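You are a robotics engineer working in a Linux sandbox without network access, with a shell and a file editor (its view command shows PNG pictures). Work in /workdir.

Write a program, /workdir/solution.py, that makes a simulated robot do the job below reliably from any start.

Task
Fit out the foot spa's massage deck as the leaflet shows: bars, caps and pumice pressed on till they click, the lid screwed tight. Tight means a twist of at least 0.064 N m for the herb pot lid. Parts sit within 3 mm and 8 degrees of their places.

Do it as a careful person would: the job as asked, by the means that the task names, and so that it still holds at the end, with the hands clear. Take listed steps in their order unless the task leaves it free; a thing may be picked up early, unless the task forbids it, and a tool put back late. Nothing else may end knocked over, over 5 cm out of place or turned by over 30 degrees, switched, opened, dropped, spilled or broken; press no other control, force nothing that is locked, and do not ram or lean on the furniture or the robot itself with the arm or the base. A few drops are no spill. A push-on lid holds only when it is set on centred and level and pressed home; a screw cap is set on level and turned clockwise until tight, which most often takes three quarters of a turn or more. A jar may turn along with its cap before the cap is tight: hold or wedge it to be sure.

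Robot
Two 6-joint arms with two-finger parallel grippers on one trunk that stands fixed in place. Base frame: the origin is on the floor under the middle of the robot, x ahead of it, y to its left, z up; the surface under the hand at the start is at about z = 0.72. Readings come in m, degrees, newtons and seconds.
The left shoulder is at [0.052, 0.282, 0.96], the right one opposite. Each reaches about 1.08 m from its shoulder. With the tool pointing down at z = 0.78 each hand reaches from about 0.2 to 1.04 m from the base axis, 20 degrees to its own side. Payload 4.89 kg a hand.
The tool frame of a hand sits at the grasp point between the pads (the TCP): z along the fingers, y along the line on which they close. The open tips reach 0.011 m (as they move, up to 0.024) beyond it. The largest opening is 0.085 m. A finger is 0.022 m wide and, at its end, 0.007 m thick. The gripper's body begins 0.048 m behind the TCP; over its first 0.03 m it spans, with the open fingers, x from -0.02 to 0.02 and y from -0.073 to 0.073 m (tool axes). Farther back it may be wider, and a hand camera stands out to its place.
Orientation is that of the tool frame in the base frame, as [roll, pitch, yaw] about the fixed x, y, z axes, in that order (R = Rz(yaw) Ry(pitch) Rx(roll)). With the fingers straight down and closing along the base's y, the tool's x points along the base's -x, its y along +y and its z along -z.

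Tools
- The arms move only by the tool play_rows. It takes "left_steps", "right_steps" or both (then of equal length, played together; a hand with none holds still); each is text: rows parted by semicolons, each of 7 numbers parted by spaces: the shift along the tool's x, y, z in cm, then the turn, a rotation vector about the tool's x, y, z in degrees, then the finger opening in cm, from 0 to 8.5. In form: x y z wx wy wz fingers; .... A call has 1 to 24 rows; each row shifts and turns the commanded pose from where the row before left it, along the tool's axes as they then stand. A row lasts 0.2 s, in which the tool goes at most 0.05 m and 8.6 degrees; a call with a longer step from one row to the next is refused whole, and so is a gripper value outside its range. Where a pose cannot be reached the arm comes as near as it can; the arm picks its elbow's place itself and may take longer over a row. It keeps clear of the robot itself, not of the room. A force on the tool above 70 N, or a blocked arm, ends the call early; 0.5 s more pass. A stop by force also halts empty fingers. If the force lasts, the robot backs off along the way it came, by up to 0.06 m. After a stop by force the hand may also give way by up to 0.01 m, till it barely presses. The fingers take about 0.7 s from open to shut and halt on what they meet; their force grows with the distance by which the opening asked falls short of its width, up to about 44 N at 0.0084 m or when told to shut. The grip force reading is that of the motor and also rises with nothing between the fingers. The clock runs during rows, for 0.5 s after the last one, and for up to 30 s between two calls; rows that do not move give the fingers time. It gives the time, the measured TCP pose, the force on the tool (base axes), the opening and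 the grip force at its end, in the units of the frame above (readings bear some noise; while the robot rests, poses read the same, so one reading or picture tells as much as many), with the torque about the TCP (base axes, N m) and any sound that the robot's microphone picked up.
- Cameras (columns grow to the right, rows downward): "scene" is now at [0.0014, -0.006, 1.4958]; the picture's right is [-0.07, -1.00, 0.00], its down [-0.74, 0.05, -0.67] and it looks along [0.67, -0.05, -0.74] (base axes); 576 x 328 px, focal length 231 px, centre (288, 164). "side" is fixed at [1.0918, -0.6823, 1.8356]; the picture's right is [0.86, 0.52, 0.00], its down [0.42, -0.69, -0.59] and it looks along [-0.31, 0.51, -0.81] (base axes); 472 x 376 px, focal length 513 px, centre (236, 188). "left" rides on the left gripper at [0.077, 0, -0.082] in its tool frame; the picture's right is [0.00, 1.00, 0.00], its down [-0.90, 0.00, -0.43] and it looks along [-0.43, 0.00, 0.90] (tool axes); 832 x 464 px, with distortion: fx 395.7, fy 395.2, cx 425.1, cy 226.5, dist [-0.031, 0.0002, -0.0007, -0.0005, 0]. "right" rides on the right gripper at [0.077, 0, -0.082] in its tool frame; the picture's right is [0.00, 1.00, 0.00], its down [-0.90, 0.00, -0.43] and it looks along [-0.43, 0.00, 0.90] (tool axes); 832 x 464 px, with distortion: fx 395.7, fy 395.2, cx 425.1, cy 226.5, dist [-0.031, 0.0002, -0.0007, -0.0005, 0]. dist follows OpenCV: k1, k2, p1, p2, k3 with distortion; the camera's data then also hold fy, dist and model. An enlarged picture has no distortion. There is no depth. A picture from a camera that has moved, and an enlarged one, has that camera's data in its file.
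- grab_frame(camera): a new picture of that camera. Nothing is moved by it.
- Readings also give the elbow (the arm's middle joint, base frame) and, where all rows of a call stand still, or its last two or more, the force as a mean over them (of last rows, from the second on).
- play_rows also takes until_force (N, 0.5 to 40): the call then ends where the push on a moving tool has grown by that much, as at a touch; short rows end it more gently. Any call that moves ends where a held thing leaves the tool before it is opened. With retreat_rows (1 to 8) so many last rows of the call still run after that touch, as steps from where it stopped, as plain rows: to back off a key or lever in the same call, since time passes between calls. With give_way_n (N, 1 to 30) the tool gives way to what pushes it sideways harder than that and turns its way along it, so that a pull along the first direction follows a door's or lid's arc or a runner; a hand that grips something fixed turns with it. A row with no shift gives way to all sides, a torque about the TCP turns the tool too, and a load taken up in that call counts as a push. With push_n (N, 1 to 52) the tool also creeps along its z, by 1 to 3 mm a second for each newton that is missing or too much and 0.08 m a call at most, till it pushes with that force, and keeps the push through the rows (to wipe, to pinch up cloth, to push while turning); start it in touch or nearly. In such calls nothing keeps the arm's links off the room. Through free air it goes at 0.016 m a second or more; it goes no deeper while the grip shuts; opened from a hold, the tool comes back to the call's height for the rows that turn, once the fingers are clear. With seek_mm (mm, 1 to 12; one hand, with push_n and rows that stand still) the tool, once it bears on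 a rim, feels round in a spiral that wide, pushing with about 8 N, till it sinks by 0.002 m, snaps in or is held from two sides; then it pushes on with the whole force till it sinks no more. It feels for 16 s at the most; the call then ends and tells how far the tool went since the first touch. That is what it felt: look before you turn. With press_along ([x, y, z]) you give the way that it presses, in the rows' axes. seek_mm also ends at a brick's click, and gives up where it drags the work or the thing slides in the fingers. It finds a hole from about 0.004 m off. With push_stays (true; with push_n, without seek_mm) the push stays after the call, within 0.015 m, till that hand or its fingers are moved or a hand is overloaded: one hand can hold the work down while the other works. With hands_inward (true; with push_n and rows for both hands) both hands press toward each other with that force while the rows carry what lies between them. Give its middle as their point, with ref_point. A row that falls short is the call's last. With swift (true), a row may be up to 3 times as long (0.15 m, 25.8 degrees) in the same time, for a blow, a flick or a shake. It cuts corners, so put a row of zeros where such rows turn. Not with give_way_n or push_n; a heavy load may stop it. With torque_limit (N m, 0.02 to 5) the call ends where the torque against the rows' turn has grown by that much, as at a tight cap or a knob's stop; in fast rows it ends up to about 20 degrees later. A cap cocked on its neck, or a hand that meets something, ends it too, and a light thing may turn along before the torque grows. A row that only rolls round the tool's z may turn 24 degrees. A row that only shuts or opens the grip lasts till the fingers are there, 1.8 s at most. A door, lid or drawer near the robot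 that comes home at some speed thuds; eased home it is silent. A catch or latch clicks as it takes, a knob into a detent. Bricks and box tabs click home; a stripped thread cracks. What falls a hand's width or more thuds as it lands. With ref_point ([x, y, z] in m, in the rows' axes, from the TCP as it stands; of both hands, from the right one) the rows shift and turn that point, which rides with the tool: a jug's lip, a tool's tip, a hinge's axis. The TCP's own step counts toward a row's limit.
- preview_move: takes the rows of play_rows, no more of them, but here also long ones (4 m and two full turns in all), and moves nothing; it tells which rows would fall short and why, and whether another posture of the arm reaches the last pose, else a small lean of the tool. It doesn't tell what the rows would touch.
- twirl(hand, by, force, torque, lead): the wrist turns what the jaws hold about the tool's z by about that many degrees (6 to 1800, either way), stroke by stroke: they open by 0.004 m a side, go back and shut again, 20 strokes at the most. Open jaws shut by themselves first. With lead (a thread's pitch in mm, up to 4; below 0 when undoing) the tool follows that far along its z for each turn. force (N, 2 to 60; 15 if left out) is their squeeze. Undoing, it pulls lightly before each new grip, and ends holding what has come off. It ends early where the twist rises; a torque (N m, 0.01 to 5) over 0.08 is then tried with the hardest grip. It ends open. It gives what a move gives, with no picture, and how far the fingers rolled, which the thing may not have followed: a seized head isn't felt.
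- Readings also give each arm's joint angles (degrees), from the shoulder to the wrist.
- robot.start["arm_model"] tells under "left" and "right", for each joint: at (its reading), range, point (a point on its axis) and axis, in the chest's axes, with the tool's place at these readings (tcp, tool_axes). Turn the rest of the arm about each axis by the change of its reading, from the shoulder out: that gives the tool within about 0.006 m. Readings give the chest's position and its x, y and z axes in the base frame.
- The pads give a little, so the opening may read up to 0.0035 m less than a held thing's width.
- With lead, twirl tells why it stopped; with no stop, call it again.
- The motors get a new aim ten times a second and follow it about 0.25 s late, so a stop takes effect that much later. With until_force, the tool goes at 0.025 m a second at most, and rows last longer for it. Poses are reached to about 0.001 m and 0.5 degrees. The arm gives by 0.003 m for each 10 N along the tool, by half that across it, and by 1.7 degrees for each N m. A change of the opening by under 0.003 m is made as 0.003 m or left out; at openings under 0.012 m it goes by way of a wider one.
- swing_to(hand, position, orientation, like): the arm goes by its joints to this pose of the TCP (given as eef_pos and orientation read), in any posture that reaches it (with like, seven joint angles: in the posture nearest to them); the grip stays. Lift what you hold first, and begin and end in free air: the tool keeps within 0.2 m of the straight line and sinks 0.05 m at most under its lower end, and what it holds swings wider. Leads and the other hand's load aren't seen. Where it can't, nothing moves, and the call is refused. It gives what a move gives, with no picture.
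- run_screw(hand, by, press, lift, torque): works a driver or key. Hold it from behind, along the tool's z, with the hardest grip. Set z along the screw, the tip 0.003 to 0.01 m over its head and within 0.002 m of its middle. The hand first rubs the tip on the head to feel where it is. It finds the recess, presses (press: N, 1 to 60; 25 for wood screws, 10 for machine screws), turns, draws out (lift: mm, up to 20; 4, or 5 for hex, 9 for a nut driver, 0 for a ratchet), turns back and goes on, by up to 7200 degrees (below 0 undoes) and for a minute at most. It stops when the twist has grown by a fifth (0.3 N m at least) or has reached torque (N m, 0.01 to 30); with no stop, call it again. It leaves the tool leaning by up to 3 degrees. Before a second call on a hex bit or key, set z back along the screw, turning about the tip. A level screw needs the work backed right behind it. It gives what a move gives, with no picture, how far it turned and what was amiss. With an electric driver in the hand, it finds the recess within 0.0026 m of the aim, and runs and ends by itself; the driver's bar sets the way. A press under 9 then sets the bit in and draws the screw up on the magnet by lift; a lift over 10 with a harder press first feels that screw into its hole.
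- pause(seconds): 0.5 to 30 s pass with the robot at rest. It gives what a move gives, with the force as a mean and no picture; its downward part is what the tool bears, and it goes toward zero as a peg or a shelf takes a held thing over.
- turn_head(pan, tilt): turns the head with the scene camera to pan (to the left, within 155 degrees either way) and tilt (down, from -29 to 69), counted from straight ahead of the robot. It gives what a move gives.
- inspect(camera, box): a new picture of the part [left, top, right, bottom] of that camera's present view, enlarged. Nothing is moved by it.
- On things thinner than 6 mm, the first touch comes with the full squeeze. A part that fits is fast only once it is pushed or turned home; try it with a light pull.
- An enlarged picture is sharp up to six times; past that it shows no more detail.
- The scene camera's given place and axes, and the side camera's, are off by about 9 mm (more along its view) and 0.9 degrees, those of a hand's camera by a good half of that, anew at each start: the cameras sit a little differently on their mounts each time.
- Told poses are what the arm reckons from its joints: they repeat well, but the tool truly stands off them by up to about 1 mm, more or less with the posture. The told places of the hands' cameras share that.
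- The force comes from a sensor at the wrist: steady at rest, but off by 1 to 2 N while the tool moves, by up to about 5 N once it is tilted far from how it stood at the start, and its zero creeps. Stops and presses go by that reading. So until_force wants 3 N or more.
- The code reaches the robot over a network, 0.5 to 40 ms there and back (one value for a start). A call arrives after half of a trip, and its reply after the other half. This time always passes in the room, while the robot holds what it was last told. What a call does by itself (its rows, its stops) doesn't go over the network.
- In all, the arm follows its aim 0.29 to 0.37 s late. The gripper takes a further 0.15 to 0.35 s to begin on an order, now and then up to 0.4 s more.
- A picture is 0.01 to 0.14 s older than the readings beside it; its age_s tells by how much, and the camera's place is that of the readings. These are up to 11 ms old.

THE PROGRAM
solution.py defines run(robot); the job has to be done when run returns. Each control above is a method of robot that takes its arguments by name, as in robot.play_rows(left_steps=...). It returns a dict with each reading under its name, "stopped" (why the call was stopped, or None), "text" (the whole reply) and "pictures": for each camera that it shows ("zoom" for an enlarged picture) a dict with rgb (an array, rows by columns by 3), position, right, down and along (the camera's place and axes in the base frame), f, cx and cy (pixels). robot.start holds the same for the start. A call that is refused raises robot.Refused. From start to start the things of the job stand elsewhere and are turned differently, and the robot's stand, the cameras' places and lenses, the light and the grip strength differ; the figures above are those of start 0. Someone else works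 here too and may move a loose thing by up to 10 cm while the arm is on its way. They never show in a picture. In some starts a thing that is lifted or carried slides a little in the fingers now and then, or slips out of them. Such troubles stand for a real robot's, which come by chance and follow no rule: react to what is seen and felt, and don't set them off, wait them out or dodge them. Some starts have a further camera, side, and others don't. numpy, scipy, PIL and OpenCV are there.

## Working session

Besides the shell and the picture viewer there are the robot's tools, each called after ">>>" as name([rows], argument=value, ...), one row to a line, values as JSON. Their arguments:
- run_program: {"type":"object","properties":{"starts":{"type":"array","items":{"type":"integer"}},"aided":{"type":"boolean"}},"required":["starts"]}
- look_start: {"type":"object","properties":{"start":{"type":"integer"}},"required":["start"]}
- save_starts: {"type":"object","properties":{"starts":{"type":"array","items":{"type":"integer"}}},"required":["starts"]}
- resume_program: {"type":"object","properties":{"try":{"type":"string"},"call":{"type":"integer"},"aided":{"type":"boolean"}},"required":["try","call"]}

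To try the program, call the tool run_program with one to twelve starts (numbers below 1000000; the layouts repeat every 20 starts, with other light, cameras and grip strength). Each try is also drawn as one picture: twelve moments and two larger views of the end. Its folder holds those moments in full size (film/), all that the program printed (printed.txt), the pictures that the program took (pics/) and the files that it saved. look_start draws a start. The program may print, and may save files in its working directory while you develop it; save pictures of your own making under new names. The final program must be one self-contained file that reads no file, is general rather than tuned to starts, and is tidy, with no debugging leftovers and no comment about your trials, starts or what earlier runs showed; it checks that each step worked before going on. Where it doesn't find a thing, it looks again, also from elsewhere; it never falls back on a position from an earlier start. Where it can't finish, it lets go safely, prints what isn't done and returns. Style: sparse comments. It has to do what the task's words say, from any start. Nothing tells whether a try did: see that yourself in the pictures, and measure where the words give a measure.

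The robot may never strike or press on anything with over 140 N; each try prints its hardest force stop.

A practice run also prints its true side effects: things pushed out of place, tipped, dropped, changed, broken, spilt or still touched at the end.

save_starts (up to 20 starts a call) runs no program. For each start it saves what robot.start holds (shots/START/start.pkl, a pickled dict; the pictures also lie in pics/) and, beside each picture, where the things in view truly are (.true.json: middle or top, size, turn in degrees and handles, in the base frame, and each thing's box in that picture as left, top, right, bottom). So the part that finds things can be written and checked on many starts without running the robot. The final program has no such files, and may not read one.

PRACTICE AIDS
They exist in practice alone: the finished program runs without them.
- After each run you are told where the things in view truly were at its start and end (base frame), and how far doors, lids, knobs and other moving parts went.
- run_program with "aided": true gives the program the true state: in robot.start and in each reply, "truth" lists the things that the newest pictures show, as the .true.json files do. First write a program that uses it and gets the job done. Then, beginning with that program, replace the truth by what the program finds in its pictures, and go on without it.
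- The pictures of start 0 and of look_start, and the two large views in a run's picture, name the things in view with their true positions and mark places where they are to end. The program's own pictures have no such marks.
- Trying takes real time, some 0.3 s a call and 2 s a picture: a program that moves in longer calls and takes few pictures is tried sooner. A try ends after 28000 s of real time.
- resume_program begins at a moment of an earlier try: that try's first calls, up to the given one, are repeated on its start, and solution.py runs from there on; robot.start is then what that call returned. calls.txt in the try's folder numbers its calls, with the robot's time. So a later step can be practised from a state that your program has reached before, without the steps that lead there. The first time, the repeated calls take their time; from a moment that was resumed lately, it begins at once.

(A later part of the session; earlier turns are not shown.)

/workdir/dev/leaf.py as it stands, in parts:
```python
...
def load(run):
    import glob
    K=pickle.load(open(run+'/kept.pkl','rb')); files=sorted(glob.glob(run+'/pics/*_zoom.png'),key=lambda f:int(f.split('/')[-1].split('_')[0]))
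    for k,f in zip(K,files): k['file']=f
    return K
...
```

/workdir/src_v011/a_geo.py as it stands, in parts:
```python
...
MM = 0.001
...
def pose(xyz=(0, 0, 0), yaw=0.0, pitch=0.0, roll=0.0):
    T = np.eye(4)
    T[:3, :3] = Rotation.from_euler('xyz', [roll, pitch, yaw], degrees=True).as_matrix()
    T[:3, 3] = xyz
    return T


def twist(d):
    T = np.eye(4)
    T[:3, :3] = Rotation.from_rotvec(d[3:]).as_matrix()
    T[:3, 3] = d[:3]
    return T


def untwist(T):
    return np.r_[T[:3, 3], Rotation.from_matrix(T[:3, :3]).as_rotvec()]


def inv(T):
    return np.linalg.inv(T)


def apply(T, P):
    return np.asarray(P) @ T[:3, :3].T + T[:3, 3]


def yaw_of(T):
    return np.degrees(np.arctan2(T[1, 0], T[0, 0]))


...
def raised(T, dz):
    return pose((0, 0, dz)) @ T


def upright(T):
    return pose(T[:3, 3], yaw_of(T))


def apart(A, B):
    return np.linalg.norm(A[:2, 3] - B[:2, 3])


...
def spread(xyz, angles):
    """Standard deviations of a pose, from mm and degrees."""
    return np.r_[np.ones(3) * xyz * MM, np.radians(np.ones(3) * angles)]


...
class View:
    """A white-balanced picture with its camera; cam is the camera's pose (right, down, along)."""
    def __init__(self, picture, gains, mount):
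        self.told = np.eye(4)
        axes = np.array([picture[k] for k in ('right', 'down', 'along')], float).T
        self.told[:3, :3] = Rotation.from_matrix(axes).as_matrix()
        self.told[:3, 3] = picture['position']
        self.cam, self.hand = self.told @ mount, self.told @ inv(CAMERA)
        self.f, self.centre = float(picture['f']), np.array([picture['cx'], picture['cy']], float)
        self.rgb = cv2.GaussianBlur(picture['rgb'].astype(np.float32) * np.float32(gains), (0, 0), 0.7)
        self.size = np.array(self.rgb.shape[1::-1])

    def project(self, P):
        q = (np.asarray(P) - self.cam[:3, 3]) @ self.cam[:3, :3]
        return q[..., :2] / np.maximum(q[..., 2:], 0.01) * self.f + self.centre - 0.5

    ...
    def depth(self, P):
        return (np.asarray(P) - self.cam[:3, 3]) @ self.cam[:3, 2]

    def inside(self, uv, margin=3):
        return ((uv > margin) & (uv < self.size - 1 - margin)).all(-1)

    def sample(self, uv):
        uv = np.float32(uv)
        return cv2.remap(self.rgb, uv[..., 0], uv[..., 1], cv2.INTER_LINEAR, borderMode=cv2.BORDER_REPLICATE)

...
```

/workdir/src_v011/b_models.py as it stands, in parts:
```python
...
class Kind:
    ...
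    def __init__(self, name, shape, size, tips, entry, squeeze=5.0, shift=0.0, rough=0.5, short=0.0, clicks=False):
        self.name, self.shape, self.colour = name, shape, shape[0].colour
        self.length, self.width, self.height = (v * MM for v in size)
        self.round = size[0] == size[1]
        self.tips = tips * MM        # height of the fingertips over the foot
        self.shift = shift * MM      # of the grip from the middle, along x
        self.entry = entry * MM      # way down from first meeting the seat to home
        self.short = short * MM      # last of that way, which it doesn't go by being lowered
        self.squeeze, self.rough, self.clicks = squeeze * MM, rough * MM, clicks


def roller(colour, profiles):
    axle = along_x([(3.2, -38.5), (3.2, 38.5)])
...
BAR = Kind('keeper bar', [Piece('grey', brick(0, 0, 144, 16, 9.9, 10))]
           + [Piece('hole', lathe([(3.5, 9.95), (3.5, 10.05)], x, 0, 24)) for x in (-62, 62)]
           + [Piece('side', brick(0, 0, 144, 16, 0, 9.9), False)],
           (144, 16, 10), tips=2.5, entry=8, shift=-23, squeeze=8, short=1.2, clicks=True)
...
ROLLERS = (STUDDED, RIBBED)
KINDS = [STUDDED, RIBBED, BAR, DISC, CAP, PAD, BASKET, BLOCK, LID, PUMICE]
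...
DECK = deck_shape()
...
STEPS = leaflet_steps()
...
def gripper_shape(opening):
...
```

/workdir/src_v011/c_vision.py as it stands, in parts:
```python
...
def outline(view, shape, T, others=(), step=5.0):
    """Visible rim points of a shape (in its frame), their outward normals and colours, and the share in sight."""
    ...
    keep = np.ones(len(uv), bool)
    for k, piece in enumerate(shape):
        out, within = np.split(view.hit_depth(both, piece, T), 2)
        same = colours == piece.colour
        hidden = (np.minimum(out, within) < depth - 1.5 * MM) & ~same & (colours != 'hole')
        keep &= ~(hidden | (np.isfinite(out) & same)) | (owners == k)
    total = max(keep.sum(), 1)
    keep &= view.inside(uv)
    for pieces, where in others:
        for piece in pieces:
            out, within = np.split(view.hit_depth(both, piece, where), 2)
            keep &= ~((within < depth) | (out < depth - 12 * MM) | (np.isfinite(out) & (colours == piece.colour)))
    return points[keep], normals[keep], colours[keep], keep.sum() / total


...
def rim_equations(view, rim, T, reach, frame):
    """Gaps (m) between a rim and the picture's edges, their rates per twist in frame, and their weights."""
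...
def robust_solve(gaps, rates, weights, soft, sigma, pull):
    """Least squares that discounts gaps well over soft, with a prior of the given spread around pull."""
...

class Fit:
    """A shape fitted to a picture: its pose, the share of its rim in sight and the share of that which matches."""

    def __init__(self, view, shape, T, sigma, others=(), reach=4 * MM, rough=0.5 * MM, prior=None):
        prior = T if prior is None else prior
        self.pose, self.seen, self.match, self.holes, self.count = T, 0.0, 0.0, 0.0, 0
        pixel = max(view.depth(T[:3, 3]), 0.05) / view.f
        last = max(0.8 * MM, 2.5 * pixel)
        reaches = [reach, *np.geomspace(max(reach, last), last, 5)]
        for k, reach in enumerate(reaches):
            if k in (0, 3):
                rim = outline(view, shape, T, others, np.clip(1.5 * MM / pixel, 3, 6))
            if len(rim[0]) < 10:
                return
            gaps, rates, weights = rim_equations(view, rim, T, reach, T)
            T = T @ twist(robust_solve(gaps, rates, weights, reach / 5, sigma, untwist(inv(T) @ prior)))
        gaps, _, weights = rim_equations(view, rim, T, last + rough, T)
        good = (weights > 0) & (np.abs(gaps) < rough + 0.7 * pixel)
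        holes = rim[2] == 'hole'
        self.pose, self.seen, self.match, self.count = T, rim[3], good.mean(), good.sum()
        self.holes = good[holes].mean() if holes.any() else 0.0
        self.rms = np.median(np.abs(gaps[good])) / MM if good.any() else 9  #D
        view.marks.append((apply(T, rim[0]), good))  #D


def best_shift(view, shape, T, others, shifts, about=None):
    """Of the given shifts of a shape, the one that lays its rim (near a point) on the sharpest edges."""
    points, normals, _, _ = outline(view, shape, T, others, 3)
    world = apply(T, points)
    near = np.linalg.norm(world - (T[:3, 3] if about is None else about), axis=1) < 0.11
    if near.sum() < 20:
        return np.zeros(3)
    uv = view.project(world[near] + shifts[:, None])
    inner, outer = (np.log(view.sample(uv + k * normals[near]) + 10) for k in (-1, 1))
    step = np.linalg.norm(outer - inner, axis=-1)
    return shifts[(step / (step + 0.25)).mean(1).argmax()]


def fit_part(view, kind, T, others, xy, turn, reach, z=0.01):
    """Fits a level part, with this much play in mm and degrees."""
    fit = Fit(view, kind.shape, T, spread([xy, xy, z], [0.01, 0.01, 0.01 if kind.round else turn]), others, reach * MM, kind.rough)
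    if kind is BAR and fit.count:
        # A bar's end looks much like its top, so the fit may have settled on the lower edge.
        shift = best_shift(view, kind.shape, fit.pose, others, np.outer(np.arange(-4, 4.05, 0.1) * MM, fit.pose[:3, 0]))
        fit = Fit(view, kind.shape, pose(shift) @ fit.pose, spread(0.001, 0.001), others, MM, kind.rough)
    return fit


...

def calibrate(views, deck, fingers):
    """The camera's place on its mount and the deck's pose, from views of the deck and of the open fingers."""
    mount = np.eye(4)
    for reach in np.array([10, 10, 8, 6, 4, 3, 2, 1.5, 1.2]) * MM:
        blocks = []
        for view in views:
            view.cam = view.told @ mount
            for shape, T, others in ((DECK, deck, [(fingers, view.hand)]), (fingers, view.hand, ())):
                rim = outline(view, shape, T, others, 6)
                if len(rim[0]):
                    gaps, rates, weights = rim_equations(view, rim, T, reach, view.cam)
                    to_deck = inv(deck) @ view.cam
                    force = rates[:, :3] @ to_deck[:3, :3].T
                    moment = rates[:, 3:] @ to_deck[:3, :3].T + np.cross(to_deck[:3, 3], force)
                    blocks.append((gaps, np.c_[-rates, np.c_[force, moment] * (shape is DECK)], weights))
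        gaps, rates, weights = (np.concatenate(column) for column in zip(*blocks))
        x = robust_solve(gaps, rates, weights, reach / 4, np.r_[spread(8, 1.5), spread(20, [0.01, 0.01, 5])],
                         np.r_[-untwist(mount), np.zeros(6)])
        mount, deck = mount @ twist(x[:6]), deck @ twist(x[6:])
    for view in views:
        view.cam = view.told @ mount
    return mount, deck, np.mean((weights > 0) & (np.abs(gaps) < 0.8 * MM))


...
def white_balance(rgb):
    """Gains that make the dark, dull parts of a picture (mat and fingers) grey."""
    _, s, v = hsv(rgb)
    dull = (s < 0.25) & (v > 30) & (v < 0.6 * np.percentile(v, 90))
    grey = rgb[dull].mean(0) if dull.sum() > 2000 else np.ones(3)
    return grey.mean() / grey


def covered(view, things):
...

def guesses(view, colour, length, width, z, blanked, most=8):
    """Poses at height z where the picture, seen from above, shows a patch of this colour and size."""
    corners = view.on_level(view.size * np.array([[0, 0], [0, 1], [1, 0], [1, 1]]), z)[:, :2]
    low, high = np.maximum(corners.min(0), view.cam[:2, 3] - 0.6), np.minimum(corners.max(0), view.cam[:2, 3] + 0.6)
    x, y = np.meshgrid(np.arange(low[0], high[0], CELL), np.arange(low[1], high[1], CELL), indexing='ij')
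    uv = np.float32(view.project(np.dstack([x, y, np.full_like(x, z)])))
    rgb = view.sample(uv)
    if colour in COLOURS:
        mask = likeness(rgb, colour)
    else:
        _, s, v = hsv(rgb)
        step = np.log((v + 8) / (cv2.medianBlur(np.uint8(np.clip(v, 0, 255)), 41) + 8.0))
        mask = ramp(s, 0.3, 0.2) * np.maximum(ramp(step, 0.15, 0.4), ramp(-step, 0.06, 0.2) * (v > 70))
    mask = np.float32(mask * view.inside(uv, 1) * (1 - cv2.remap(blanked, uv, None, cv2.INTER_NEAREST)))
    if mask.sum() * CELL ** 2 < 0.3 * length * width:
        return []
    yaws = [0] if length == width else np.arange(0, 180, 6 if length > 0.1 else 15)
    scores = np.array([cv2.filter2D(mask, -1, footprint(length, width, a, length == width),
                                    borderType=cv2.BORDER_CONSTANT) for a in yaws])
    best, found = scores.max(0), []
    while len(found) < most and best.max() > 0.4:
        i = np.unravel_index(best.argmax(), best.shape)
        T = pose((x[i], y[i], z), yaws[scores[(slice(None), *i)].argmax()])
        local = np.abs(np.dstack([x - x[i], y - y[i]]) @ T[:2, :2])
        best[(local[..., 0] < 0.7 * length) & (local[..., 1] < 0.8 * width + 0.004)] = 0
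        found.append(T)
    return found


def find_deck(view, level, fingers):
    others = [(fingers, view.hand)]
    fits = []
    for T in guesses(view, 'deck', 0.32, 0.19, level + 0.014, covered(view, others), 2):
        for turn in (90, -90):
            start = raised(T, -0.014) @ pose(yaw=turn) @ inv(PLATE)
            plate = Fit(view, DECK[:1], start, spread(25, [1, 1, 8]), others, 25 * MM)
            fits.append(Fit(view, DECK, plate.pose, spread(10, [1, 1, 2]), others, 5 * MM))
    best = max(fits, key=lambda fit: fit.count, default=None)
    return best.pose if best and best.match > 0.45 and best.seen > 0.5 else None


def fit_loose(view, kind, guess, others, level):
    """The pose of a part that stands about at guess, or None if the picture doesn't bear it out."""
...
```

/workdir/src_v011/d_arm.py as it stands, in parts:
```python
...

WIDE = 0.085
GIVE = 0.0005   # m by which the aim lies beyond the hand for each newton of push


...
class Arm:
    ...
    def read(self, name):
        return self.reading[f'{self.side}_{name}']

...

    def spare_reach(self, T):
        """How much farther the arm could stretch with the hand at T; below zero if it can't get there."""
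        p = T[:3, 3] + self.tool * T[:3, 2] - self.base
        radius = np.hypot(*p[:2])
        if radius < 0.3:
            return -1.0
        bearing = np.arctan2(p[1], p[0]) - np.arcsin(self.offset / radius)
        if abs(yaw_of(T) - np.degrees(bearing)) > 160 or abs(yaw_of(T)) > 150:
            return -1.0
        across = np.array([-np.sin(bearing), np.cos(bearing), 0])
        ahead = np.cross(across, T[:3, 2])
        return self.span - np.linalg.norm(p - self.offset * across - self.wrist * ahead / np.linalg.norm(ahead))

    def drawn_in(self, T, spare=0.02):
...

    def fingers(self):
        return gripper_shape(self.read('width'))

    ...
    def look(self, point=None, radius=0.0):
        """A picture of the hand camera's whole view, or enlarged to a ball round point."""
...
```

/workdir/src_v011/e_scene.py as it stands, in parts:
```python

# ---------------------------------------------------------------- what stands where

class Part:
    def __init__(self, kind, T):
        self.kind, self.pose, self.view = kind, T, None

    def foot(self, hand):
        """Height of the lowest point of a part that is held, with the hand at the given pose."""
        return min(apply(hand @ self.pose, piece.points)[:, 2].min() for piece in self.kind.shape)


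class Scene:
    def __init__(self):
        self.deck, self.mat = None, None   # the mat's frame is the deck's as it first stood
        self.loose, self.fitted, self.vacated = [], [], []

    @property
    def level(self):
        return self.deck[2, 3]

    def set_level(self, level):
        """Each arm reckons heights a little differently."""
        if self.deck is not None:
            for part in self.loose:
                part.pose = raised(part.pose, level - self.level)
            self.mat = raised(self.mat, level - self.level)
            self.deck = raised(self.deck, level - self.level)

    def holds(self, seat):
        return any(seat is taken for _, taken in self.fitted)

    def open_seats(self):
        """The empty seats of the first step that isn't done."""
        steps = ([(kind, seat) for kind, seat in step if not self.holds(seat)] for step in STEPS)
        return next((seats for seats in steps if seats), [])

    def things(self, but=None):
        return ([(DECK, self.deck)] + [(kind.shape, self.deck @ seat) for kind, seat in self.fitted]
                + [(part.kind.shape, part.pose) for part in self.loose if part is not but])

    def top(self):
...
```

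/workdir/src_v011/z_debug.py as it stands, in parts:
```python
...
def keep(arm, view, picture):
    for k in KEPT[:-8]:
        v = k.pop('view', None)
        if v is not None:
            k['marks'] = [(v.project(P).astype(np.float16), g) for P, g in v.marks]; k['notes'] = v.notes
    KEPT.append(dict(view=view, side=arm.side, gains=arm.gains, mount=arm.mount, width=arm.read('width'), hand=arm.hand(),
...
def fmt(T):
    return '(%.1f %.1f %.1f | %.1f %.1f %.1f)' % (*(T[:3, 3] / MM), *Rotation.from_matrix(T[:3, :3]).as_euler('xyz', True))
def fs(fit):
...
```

```bash
cd /workdir; python3 dev/show.py 011_start29 59 60 61 62 63 64 -n -s 0.8; sed -n '/#58\]/,/#66\]/p' runs/011_start29/log.txt | cut -c1-180 | head -50
```

```text
[ 439 c237 #58]   survey m0.86 s0.67 r0.07 (745.0 0.2 729.1 | 0.0 -0.0 -0.0)
[ 439 c237 #58] == left disc cap (605.0 -70.2 729.1 | 0.0 0.0 -0.0) -> (46.0 108.0 27.1 | 0.0 0.0 0.0) 0
[ 442 c239 #59] look (604.6 -69.9 729.1 | 0.0 0.0 -0.0) 14.0 0 0.036000000000000004
[ 447 c242 #60]   around m1.00 s1.00 r0.11 vs above (-0.0 -0.2 0.0 | -0.0 0.0 0.0) z error 0.0
[ 449 c243 #60]   grip F[0.3 0.2 0.2] T[-0.04  0.06  0.  ] w18.4 g26
[ 449 c243 #60]   load (0.1 -0.0 -25.8 | 0.0 0.0 0.0)
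[ 450 c244 #60]    ~ stopped in row 3 (left hand): the held thing left the tool; the commanded pose is now the measured one
[ 450 c244 #60] SETBACK the left arm was stopped on its way
[ 457 c251 #62]   survey m0.87 s0.68 r0.07 (744.8 -0.2 729.1 | 0.0 -0.0 -0.0)
[ 457 c251 #62] == left disc cap (611.7 -102.4 729.1 | 0.0 0.0 0.0) -> (46.0 108.0 27.1 | 0.0 0.0 0.0) 0
[ 461 c253 #63] look (611.6 -102.0 729.1 | 0.0 0.0 -0.0) 14.0 0 0.036000000000000004
[ 466 c256 #64]   around m1.00 s1.00 r0.31 vs above (1.1 -0.1 0.0 | 0.0 0.0 -0.0) z error 2.5
[ 469 c257 #64]   grip F[ 0.4  0.1 -0.1] T[0.   0.07 0.01] w18.0 g20
[ 469 c257 #64]   load (1.2 -0.0 -27.4 | 0.0 0.0 0.0)
[ 475 c261 #65]   held [0 0] 0.64 0.0  w18.0 g20
[ 475 c261 #65]   deck m0 (744.8 0.0 729.1 | 0.0 0.0 -0.0) at seat (0.0 0.2 0.0 | 0.0 0.0 0.0)
[ 478 c263 #65]    ~ stopped in row 8 (left hand): touch
[ 478 c263 #65]   gap (0, 0) 6.3 (-0.3 -0.1 8.5 | -0.2 0.1 0.3) F[0.7 0.  0.5] T[-0.03  0.1   0.  ] w18.0 g19
[ 483 c266 #65]    ~ stopped in row 6 (left hand): touch
[ 483 c266 #65]   gap (-1, 0) 6.2 (-0.5 0.5 8.4 | 0.3 0.0 -0.2) F[ 0.3 -0.1  0.5] T[-0.01  0.06  0.01] w18.0 g20
[ 487 c269 #65]    ~ stopped in row 7 (left hand): touch
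[ 487 c269 #65]   gap (1, 0) 6.5 (0.4 -0.4 8.7 | -0.2 0.1 -0.2) F[-0.3  0.2  0.9] T[-0.01  0.    0.  ] w18.0 g20
[ 491 c272 #65]    ~ stopped in row 7 (left hand): touch
[ 491 c272 #65]   gap (0, 1) 6.4 (0.6 1.3 8.6 | 0.3 0.0 0.3) F[0.2 0.1 0. ] T[-0.01  0.04  0.  ] w18.0 g19
[ 495 c275 #65]    ~ stopped in row 6 (left hand): touch
[ 495 c275 #65]   gap (0, -1) 6.3 (0.1 -1.2 8.5 | -0.2 0.1 -0.2) F[0.1 0.3 0.7] T[-0.04  0.04  0.01] w18.0 g19
[ 499 c278 #65]    ~ stopped in row 6 (left hand): touch
[ 499 c278 #65]   gap (-1, 1) 6.3 (-1.3 0.7 8.5 | -0.3 -0.4 -0.2) F[ 0.3 -0.1  0.9] T[0.02 0.08 0.  ] w18.0 g20
[ 503 c281 #65]    ~ stopped in row 6 (left hand): touch
[ 503 c281 #65]   gap (-1, -1) 6.4 (-1.0 -0.2 8.6 | 0.3 0.1 0.3) F[-0.3  0.5  1.6] T[-0.06  0.05 -0.01] w18.0 g20
[ 508 c284 #65]    ~ stopped in row 6 (left hand): touch
[ 508 c284 #65]   gap (1, 1) 6.5 (0.0 0.8 8.7 | -0.2 0.1 -0.2) F[0.2 0.3 0.7] T[-0.05  0.05  0.01] w18.0 g20
[ 512 c287 #65]    ~ stopped in row 6 (left hand): touch
[ 512 c287 #65]   gap (1, -1) 6.4 (1.9 -0.7 8.6 | 0.3 0.0 -0.2) F[ 0.2 -0.2  0.1] T[ 0.04  0.02 -0.02] w18.0 g19
[ 516 c290 #65]    ~ stopped in row 6 (left hand): touch
[ 516 c290 #65]   gap (-2, 0) 6.3 (-2.7 -0.3 8.5 | -0.2 0.1 0.3) F[0.6 0.1 0.4] T[0.01 0.08 0.  ] w18.0 g19
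[ 520 c293 #65]    ~ stopped in row 6 (left hand): touch
[ 520 c293 #65]   gap (2, 0) 6.4 (2.6 0.1 8.6 | 0.3 0.0 -0.2) F[0.2 0.4 0.3] T[-0.06  0.    0.  ] w18.0 g20
[ 520 c293 #65] SETBACK the disc cap does not go into its seat
[ 532 c297 #65]    ~ stopped in row 13 (left hand): touch
[ 541 c304 #67]   survey m0.86 s0.67 r0.07 (744.9 -0.2 729.1 | 0.0 -0.0 -0.0)
[ 541 c304 #67] == left disc cap (612.7 -155.0 729.1 | 0.0 0.0 -0.0) -> (46.0 108.0 27.1 | 0.0 0.0 0.0) 0
[ 545 c306 #68] look (612.7 -154.9 729.1 | 0.0 0.0 -0.0) 14.0 0 0.036000000000000004
[ 550 c309 #69]   around m0.96 s1.00 r0.08 vs above (-0.0 -0.1 0.0 | -0.0 0.0 0.0) z error -0.0
[ 552 c310 #69]   grip F[0.6 0.  0.1] T[-0.01  0.08  0.01] w18.0 g23
[ 552 c310 #69]   load (0.2 0.0 -26.8 | 0.0 0.0 0.0)
[ 558 c314 #70]   held [0 1] 0.52 0.4  w18.0 g23
[ 558 c314 #70]   deck m0 (744.9 -0.2 729.1 | 0.0 0.0 -0.0) at seat (0.0 0.0 0.0 | 0.0 0.0 0.0)
[ 563 c316 #70]    ~ stopped in row 12 (left hand): touch
[ 563 c316 #70]   gap (0, 0) -1.1 (0.6 -0.1 1.1 | 0.1 0.1 0.0) F[0.6 0.4 0.4] T[-0.01  0.12  0.02] w18.0 g23
```

View /workdir/pics/m1.png

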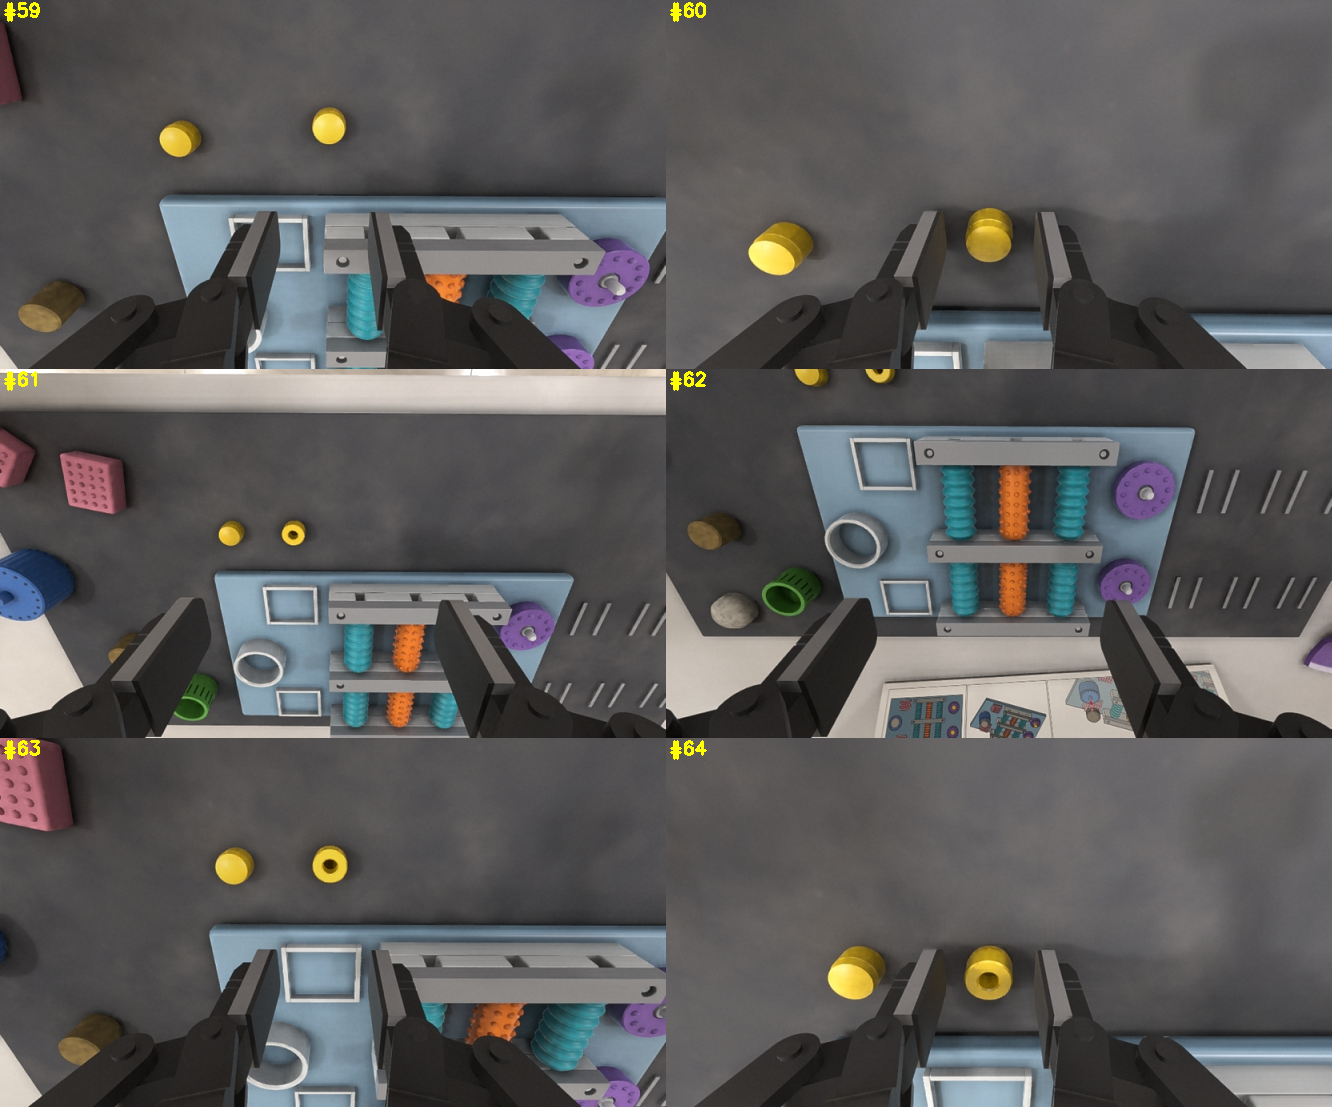

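```bash
cd /workdir; python3 - <<'EOF'
import re
def sub(path, pairs):
    s = open(path).read()
    for a, b in pairs:
        assert s.count(a) == 1, (path, a, s.count(a))
        s = s.replace(a, b)
    open(path, 'w').write(s)

sub('src/a_geo.py', [
("""        self.size = np.array(self.rgb.shape[1::-1])
""", """        self.size = np.array(self.rgb.shape[1::-1])
        self.gripper = []   # (shape, pose) of the fingers and of their load
"""),
])

sub('src/b_models.py', [
("""        self.squeeze, self.rough, self.clicks = squeeze * MM, rough * MM, clicks
""", """        self.squeeze, self.rough, self.clicks = squeeze * MM, rough * MM, clicks
        self.middle = pose((0, 0, self.height / 2))
        self.points = np.concatenate([piece.points for piece in shape])
"""),
])

sub('src/c_vision.py', [
("""    for pieces, where in others:
        for piece in pieces:
""", """    for pieces, where in (*others, *view.gripper):
        for piece in pieces if where is not T else ():
"""),
(open('src/c_vision.py').read()[open('src/c_vision.py').read().index('class Fit:'):open('src/c_vision.py').read().index('def best_shift')],
'''class Fit:
    """A shape fitted to pictures: its pose, the share of its rim in sight and the share of that which matches."""

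    def __init__(self, views, shape, start, sigma, others=(), reach=4 * MM, rough=0.5 * MM):
        def equations(reach):
            blocks = [rim_equations(view, rim, T, reach, T) for view, rim in zip(views, rims) if len(rim[0])]
            return [np.concatenate(column) for column in zip(*blocks)]

        T = start
        self.pose, self.seen, self.match, self.holes, self.count = T, 0.0, 0.0, 0.0, 0
        pixel = max(max(view.depth(T[:3, 3]), 0.05) / view.f for view in views)
        last = max(0.8 * MM, 2.5 * pixel)
        for k, reach in enumerate([reach, *np.geomspace(max(reach, last), last, 5)]):
            if k in (0, 3):
                rims = [outline(view, shape, T, others, np.clip(1.5 * MM / pixel, 3, 6)) for view in views]
            if sum(len(rim[0]) for rim in rims) < 10:
                return
            T = T @ twist(robust_solve(*equations(reach), reach / 5, sigma, untwist(inv(T) @ start)))
        gaps, _, weights = equations(last + rough)
        good = (weights > 0) & (np.abs(gaps) < rough + 0.7 * pixel)
        holes = np.concatenate([rim[2] for rim in rims]) == 'hole'
        self.pose, self.seen, self.match, self.count = T, np.mean([rim[3] for rim in rims]), good.mean(), good.sum()
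        self.holes = good[holes].mean() if holes.any() else 0.0
        self.rms = np.median(np.abs(gaps[good])) / MM if good.any() else 9  #D
        self.marks = [(apply(T, rim[0]), g) for rim, g in zip(rims, np.split(good, np.cumsum([len(rim[0]) for rim in rims])))]  #D
        if len(views) == 1: views[0].marks += self.marks  #D


'''),
("fit = Fit(view, kind.shape, T, spread([xy", "fit = Fit([view], kind.shape, T, spread([xy"),
("fit = Fit(view, kind.shape, pose(shift)", "fit = Fit([view], kind.shape, pose(shift)"),
("def calibrate(views, deck, fingers):", "def calibrate(views, deck):"),
("""            for shape, T, others in ((DECK, deck, [(fingers, view.hand)]), (fingers, view.hand, ())):
                rim = outline(view, shape, T, others, 6)
""", """            for shape, T in ((DECK, deck), view.gripper[0]):
                rim = outline(view, shape, T, step=6)
"""),
("""def find_deck(view, level, fingers):
    others = [(fingers, view.hand)]
    fits = []
    for T in guesses(view, 'deck', 0.32, 0.19, level + 0.014, covered(view, others), 2):
""", """def find_deck(view, level):
    fits = []
    for T in guesses(view, 'deck', 0.32, 0.19, level + 0.014, [], 2):
"""),
("plate = Fit(view, DECK[:1], start, spread(25, [1, 1, 8]), others, 25 * MM)", "plate = Fit([view], DECK[:1], start, spread(25, [1, 1, 8]), reach=25 * MM)"),
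("fits.append(Fit(view, DECK, plate.pose, spread(10, [1, 1, 2]), others, 5 * MM))", "fits.append(Fit([view], DECK, plate.pose, spread(10, [1, 1, 2]), reach=5 * MM))"),
("def guesses(view, colour, length, width, z, blanked, most=8):", "def guesses(view, colour, length, width, z, known, most=8):"),
("""    mask = np.float32(mask * view.inside(uv, 1) * (1 - cv2.remap(blanked, uv, None, cv2.INTER_NEAREST)))
""", """    blanked = cv2.remap(covered(view, known + view.gripper), uv, None, cv2.INTER_NEAREST)
    mask = np.float32(mask * view.inside(uv, 1) * (1 - blanked))
"""),
])
open('src/c_vision.py', 'a').write('''

def sightings(view, kind, z, known):
    """Places where the picture shows something like a part of this kind with its middle at height z."""
    known = [thing for thing in known if kind.colour == 'grey' or thing[0] is not DECK]
    return guesses(view, kind.colour, kind.length, kind.width, z, known)


def triangulate(views, kind, about, known):
    """The point where the lines of sight to a part meet, with the part's yaw; None unless two pictures show it."""
    normal, target, yaws = np.eye(3) * 0.003, about * 0.003, []
    for view in views:
        T = min(sightings(view, kind, about[2], known), key=lambda T: apart(T, pose(about)), default=None)
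        if T is not None and apart(T, pose(about)) < 0.08:
            ray = T[:3, 3] - view.cam[:3, 3]
            across = np.eye(3) - np.outer(ray, ray) / (ray @ ray)
            normal, target, yaws = normal + across, target + across @ T[:3, 3], yaws + [yaw_of(T)]
    return pose(np.linalg.solve(normal, target), yaws[len(yaws) // 2]) if len(yaws) >= min(len(views), 2) else None


def fit_askew(views, kind, guess, others):
    """Fits a part that may lie any way up, with its middle about at guess."""
    if kind is BAR or kind in ROLLERS:
        angles = [(yaw, pitch, 0) for yaw in (-10, 10) for pitch in (-25, 0, 25)]
    elif kind.round:
        angles = [(0, 0, 0), (0, 180, 0)] + [(yaw, pitch, 0) for yaw in range(0, 360, 45) for pitch in (35, 90, 145)]
    else:
        angles = [(yaw, *lie) for yaw in range(0, 180, 30) for lie in ((0, 0), (90, 0), (0, 90))]
    sigma = spread(10, [0.01 if kind in ROLLERS else 25, 25, 0.01 if kind.round else 25])
    fits = [Fit(views, kind.shape, guess @ pose((0, 0, 0), *turn) @ inv(kind.middle), sigma, others, 10 * MM, kind.rough)
            for turn in angles]
    fits = [Fit(views, kind.shape, fit.pose, sigma, others, 4 * MM, kind.rough) for fit in sorted(fits, key=lambda f: -f.count)[:5]]
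    return max(fits, key=lambda fit: fit.match * (fit.seen > 0.4))
''')

s = open('src/d_arm.py').read()
a = s.index('    def fingers(self):')
s = s[:a] + '''    def look(self):
        picture = self.robot.inspect(camera=self.side, box=[0, 0, 832, 464])['pictures']['zoom']
        if self.gains is None:
            self.gains = white_balance(picture['rgb'])
        view = View(picture, self.gains, self.mount)
        view.gripper.append((gripper_shape(self.read('width')), view.hand))
        if self.load:
            view.gripper.append((self.load.kind.shape, view.hand @ self.load.pose))
        keep(self, view, picture)  #D
        return view
'''
open('src/d_arm.py', 'w').write(s)
sub('src/d_arm.py', [
('''    def spare_reach(self, T):
        """How much farther the arm could stretch with the hand at T; below zero if it can't get there."""
''', '''    def spare_reach(self, T, floor=0.0):
        """How much farther the arm could stretch with the hand at T; below zero if it can't get there with its wrist over floor."""
'''),
('''        return self.span - np.linalg.norm(p - self.offset * across - self.wrist * ahead / np.linalg.norm(ahead))
''', '''        forearm = p - self.offset * across - self.wrist * ahead / np.linalg.norm(ahead)
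        if np.linalg.norm(ahead) < 0.45 or min(p[2], forearm[2]) + self.base[2] - WRIST_RADIUS < floor:
            return -1.0
        return self.span - np.linalg.norm(forearm)
'''),
("WIDE = 0.085\n", "WIDE = 0.085\nWRIST_RADIUS = 0.05\n"),
])

open('src/e_scene.py', 'w').write('''

# ---------------------------------------------------------------- what stands where

class Part:
    """A loose or held part. It is sure if it is known to stand upright."""

    def __init__(self, kind, T, sure=True):
        self.kind, self.pose, self.sure, self.view = kind, T, sure, None

    def middle(self):
        return (self.pose @ self.kind.middle)[:3, 3]

    def foot(self, hand):
        """Height of the lowest point of a part that is held, with the hand at the given pose."""
        return apply(hand @ self.pose, self.kind.points)[:, 2].min()


class Scene:
    def __init__(self):
        self.deck, self.mat = None, None   # the mat's frame is the deck's as it first stood
        self.loose, self.fitted, self.vacated = [], [], []
        self.upset = set()                 # kinds of which a part may have tumbled
        self.dismissed = []                # places where a closer look showed no part

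    @property
    def level(self):
        return self.deck[2, 3]

    def set_level(self, level):
        """Each arm reckons heights a little differently."""
        if self.deck is not None:
            for part in self.loose:
                part.pose = raised(part.pose, level - self.level)
            self.mat = raised(self.mat, level - self.level)
            self.deck = raised(self.deck, level - self.level)

    def holds(self, seat):
        return any(seat is taken for _, taken in self.fitted)

    def open_seats(self):
        """The empty seats of the first step that isn't done."""
        steps = ([(kind, seat) for kind, seat in step if not self.holds(seat)] for step in STEPS)
        return next((seats for seats in steps if seats), [])

    def missing(self, kind):
        """How many parts of a kind are neither fitted nor known to lie about."""
        wanted = sum(other is kind and not self.holds(seat) for step in STEPS for other, seat in step)
        return wanted - sum(part.kind is kind for part in self.loose)

    def things(self, but=None):
        return ([(DECK, self.deck)] + [(kind.shape, self.deck @ seat) for kind, seat in self.fitted]
                + [(part.kind.shape, part.pose) for part in self.loose if part is not but])

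    def top(self):
        return max(apply(T, piece.points)[:, 2].max() for shape, T in self.things() for piece in shape)

    def before_leaflet(self, points):
        """How far the points keep from the space behind the mat in which the leaflet leans."""
        x, y, z = apply(inv(self.mat), points).T
        return np.maximum(0.15 + 0.57 * z - x, np.abs(y) - 0.32).min()

    def room(self, points, but=None, enough=0.012):
        """The least gap between the points and the things about them."""
        gap = min(enough, self.before_leaflet(points) + 0.01)
        for shape, T in self.things(but):
            local = apply(inv(T), points)
            for piece in shape:
                near = local[((local > piece.low - enough) & (local < piece.high + enough)).all(1)]
                if len(near):
                    gap = min(gap, (near @ piece.planes[:, :3].T + piece.planes[:, 3]).max(1).min())
        return gap

    def shows_seated(self, view, kind, seat):
        T = self.deck @ seat
        fit = fit_part(view, kind, T, [thing for thing in self.things() if not np.allclose(thing[1], T)], 1, 1, 3)
        if kind is BAR:
            # A bar has much the same outline as its rail, but hides the rail's dark slots.
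            line = view.sample(view.project(apply(T, np.linspace((-0.055, 0, 0.002), (0.055, 0, 0.002), 60)))[None]).max(-1)
            return fit.match > 0.4 and line.min() > 0.7 * np.median(line)
        return fit.match > 0.55 and apart(fit.pose, T) < 0.003

    def notice(self, view):
        """Brings the loose parts up to date with a picture and adds those that are new."""
        for part in [part for part in self.loose if part.sure]:
            others = self.things(part)
            if view.depth(part.pose[:3, 3]) < 0.55 and outline(view, part.kind.shape, part.pose, others)[3] > 0.75:
                part.pose = fit_loose(view, part.kind, part.pose, others, self.level)
                if part.pose is None:
                    self.loose.remove(part)
        unexplained = []
        for kind in KINDS:
            rise = kind.height * (1 if kind is BAR else 0.6)
            for guess in sightings(view, kind, self.level + rise, self.things()):
                if self.before_leaflet(guess[None, :3, 3] - [0, 0, rise]) > -0.03:
                    T = fit_loose(view, kind, raised(guess, -rise), self.things(), self.level)
                    if T is None:
                        unexplained.append((kind, guess))
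                    elif self.room(apply(T, [[0, 0, kind.height / 2]])) > 0.003:
                        self.loose.append(Part(kind, T, kind not in self.upset))
        for kind, guess in unexplained:
            if kind in self.upset and self.missing(kind) > 0 and all(apart(guess, T) > 0.02 for T in self.dismissed):
                fit = fit_askew([view], kind, guess, self.things())
                view.notes.append('askew %s %s %s' % (kind.name, fs(fit), fmt(fit.pose)))  #D
                if fit.match > 0.55:
                    self.loose.append(Part(kind, fit.pose, False))
''')
EOF
grep -n "fingers\b\|arm.things\|Fit(" src/f_job.py
```

```text
33:        """Goes to T by way of a height at which the fingers and their load clear everything."""
63:        side, fingers = np.sign(arm.base[1]), arm.fingers()
67:            deck = find_deck(views[0], 0.725, fingers)
74:            mount, deck, quality = calibrate(views, deck, fingers)
83:                    self.scene.notice(view, fingers, KINDS)
89:        self.scene.notice(view, arm.fingers(), kinds)
99:            others = scene.things()[1:] + arm.things(view)
100:            fit = Fit(view, DECK, scene.deck, spread([5, 5, 0.01], [0.01, 0.01, 2]), others, 5 * MM)
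105:            deck = find_deck(view, scene.level, arm.fingers())
218:        fit = fit_part(view, kind, T, scene.things(part) + arm.things(view), 6, 3, 6)
224:            raise Setback(f'the {kind.name} is not between the fingers')
244:        fingers, body = (covered(view, [thing]) for thing in arm.things(view))
245:        shift, alike = picture_shift(part.view, view, cv2.dilate(body, np.ones((3, 3), np.uint8)) > fingers)
251:            raise Setback(f'the {part.kind.name} has slid in the fingers')
280:        shift = best_shift(view, DECK, scene.deck, scene.things()[1:] + arm.things(view), shifts, (scene.deck @ seat)[:3, 3])
323:        """Turns the lid, which lies on the pot between the fingers, until the twist rises and it turns no more."""
329:            if arm.reading['fingers rolled'] < 15:
338:            seated = scene.shows_seated(view, arm.fingers(), kind, seat)
388:        self.scene.notice(self.review(arm), arm.fingers(), KINDS)
```

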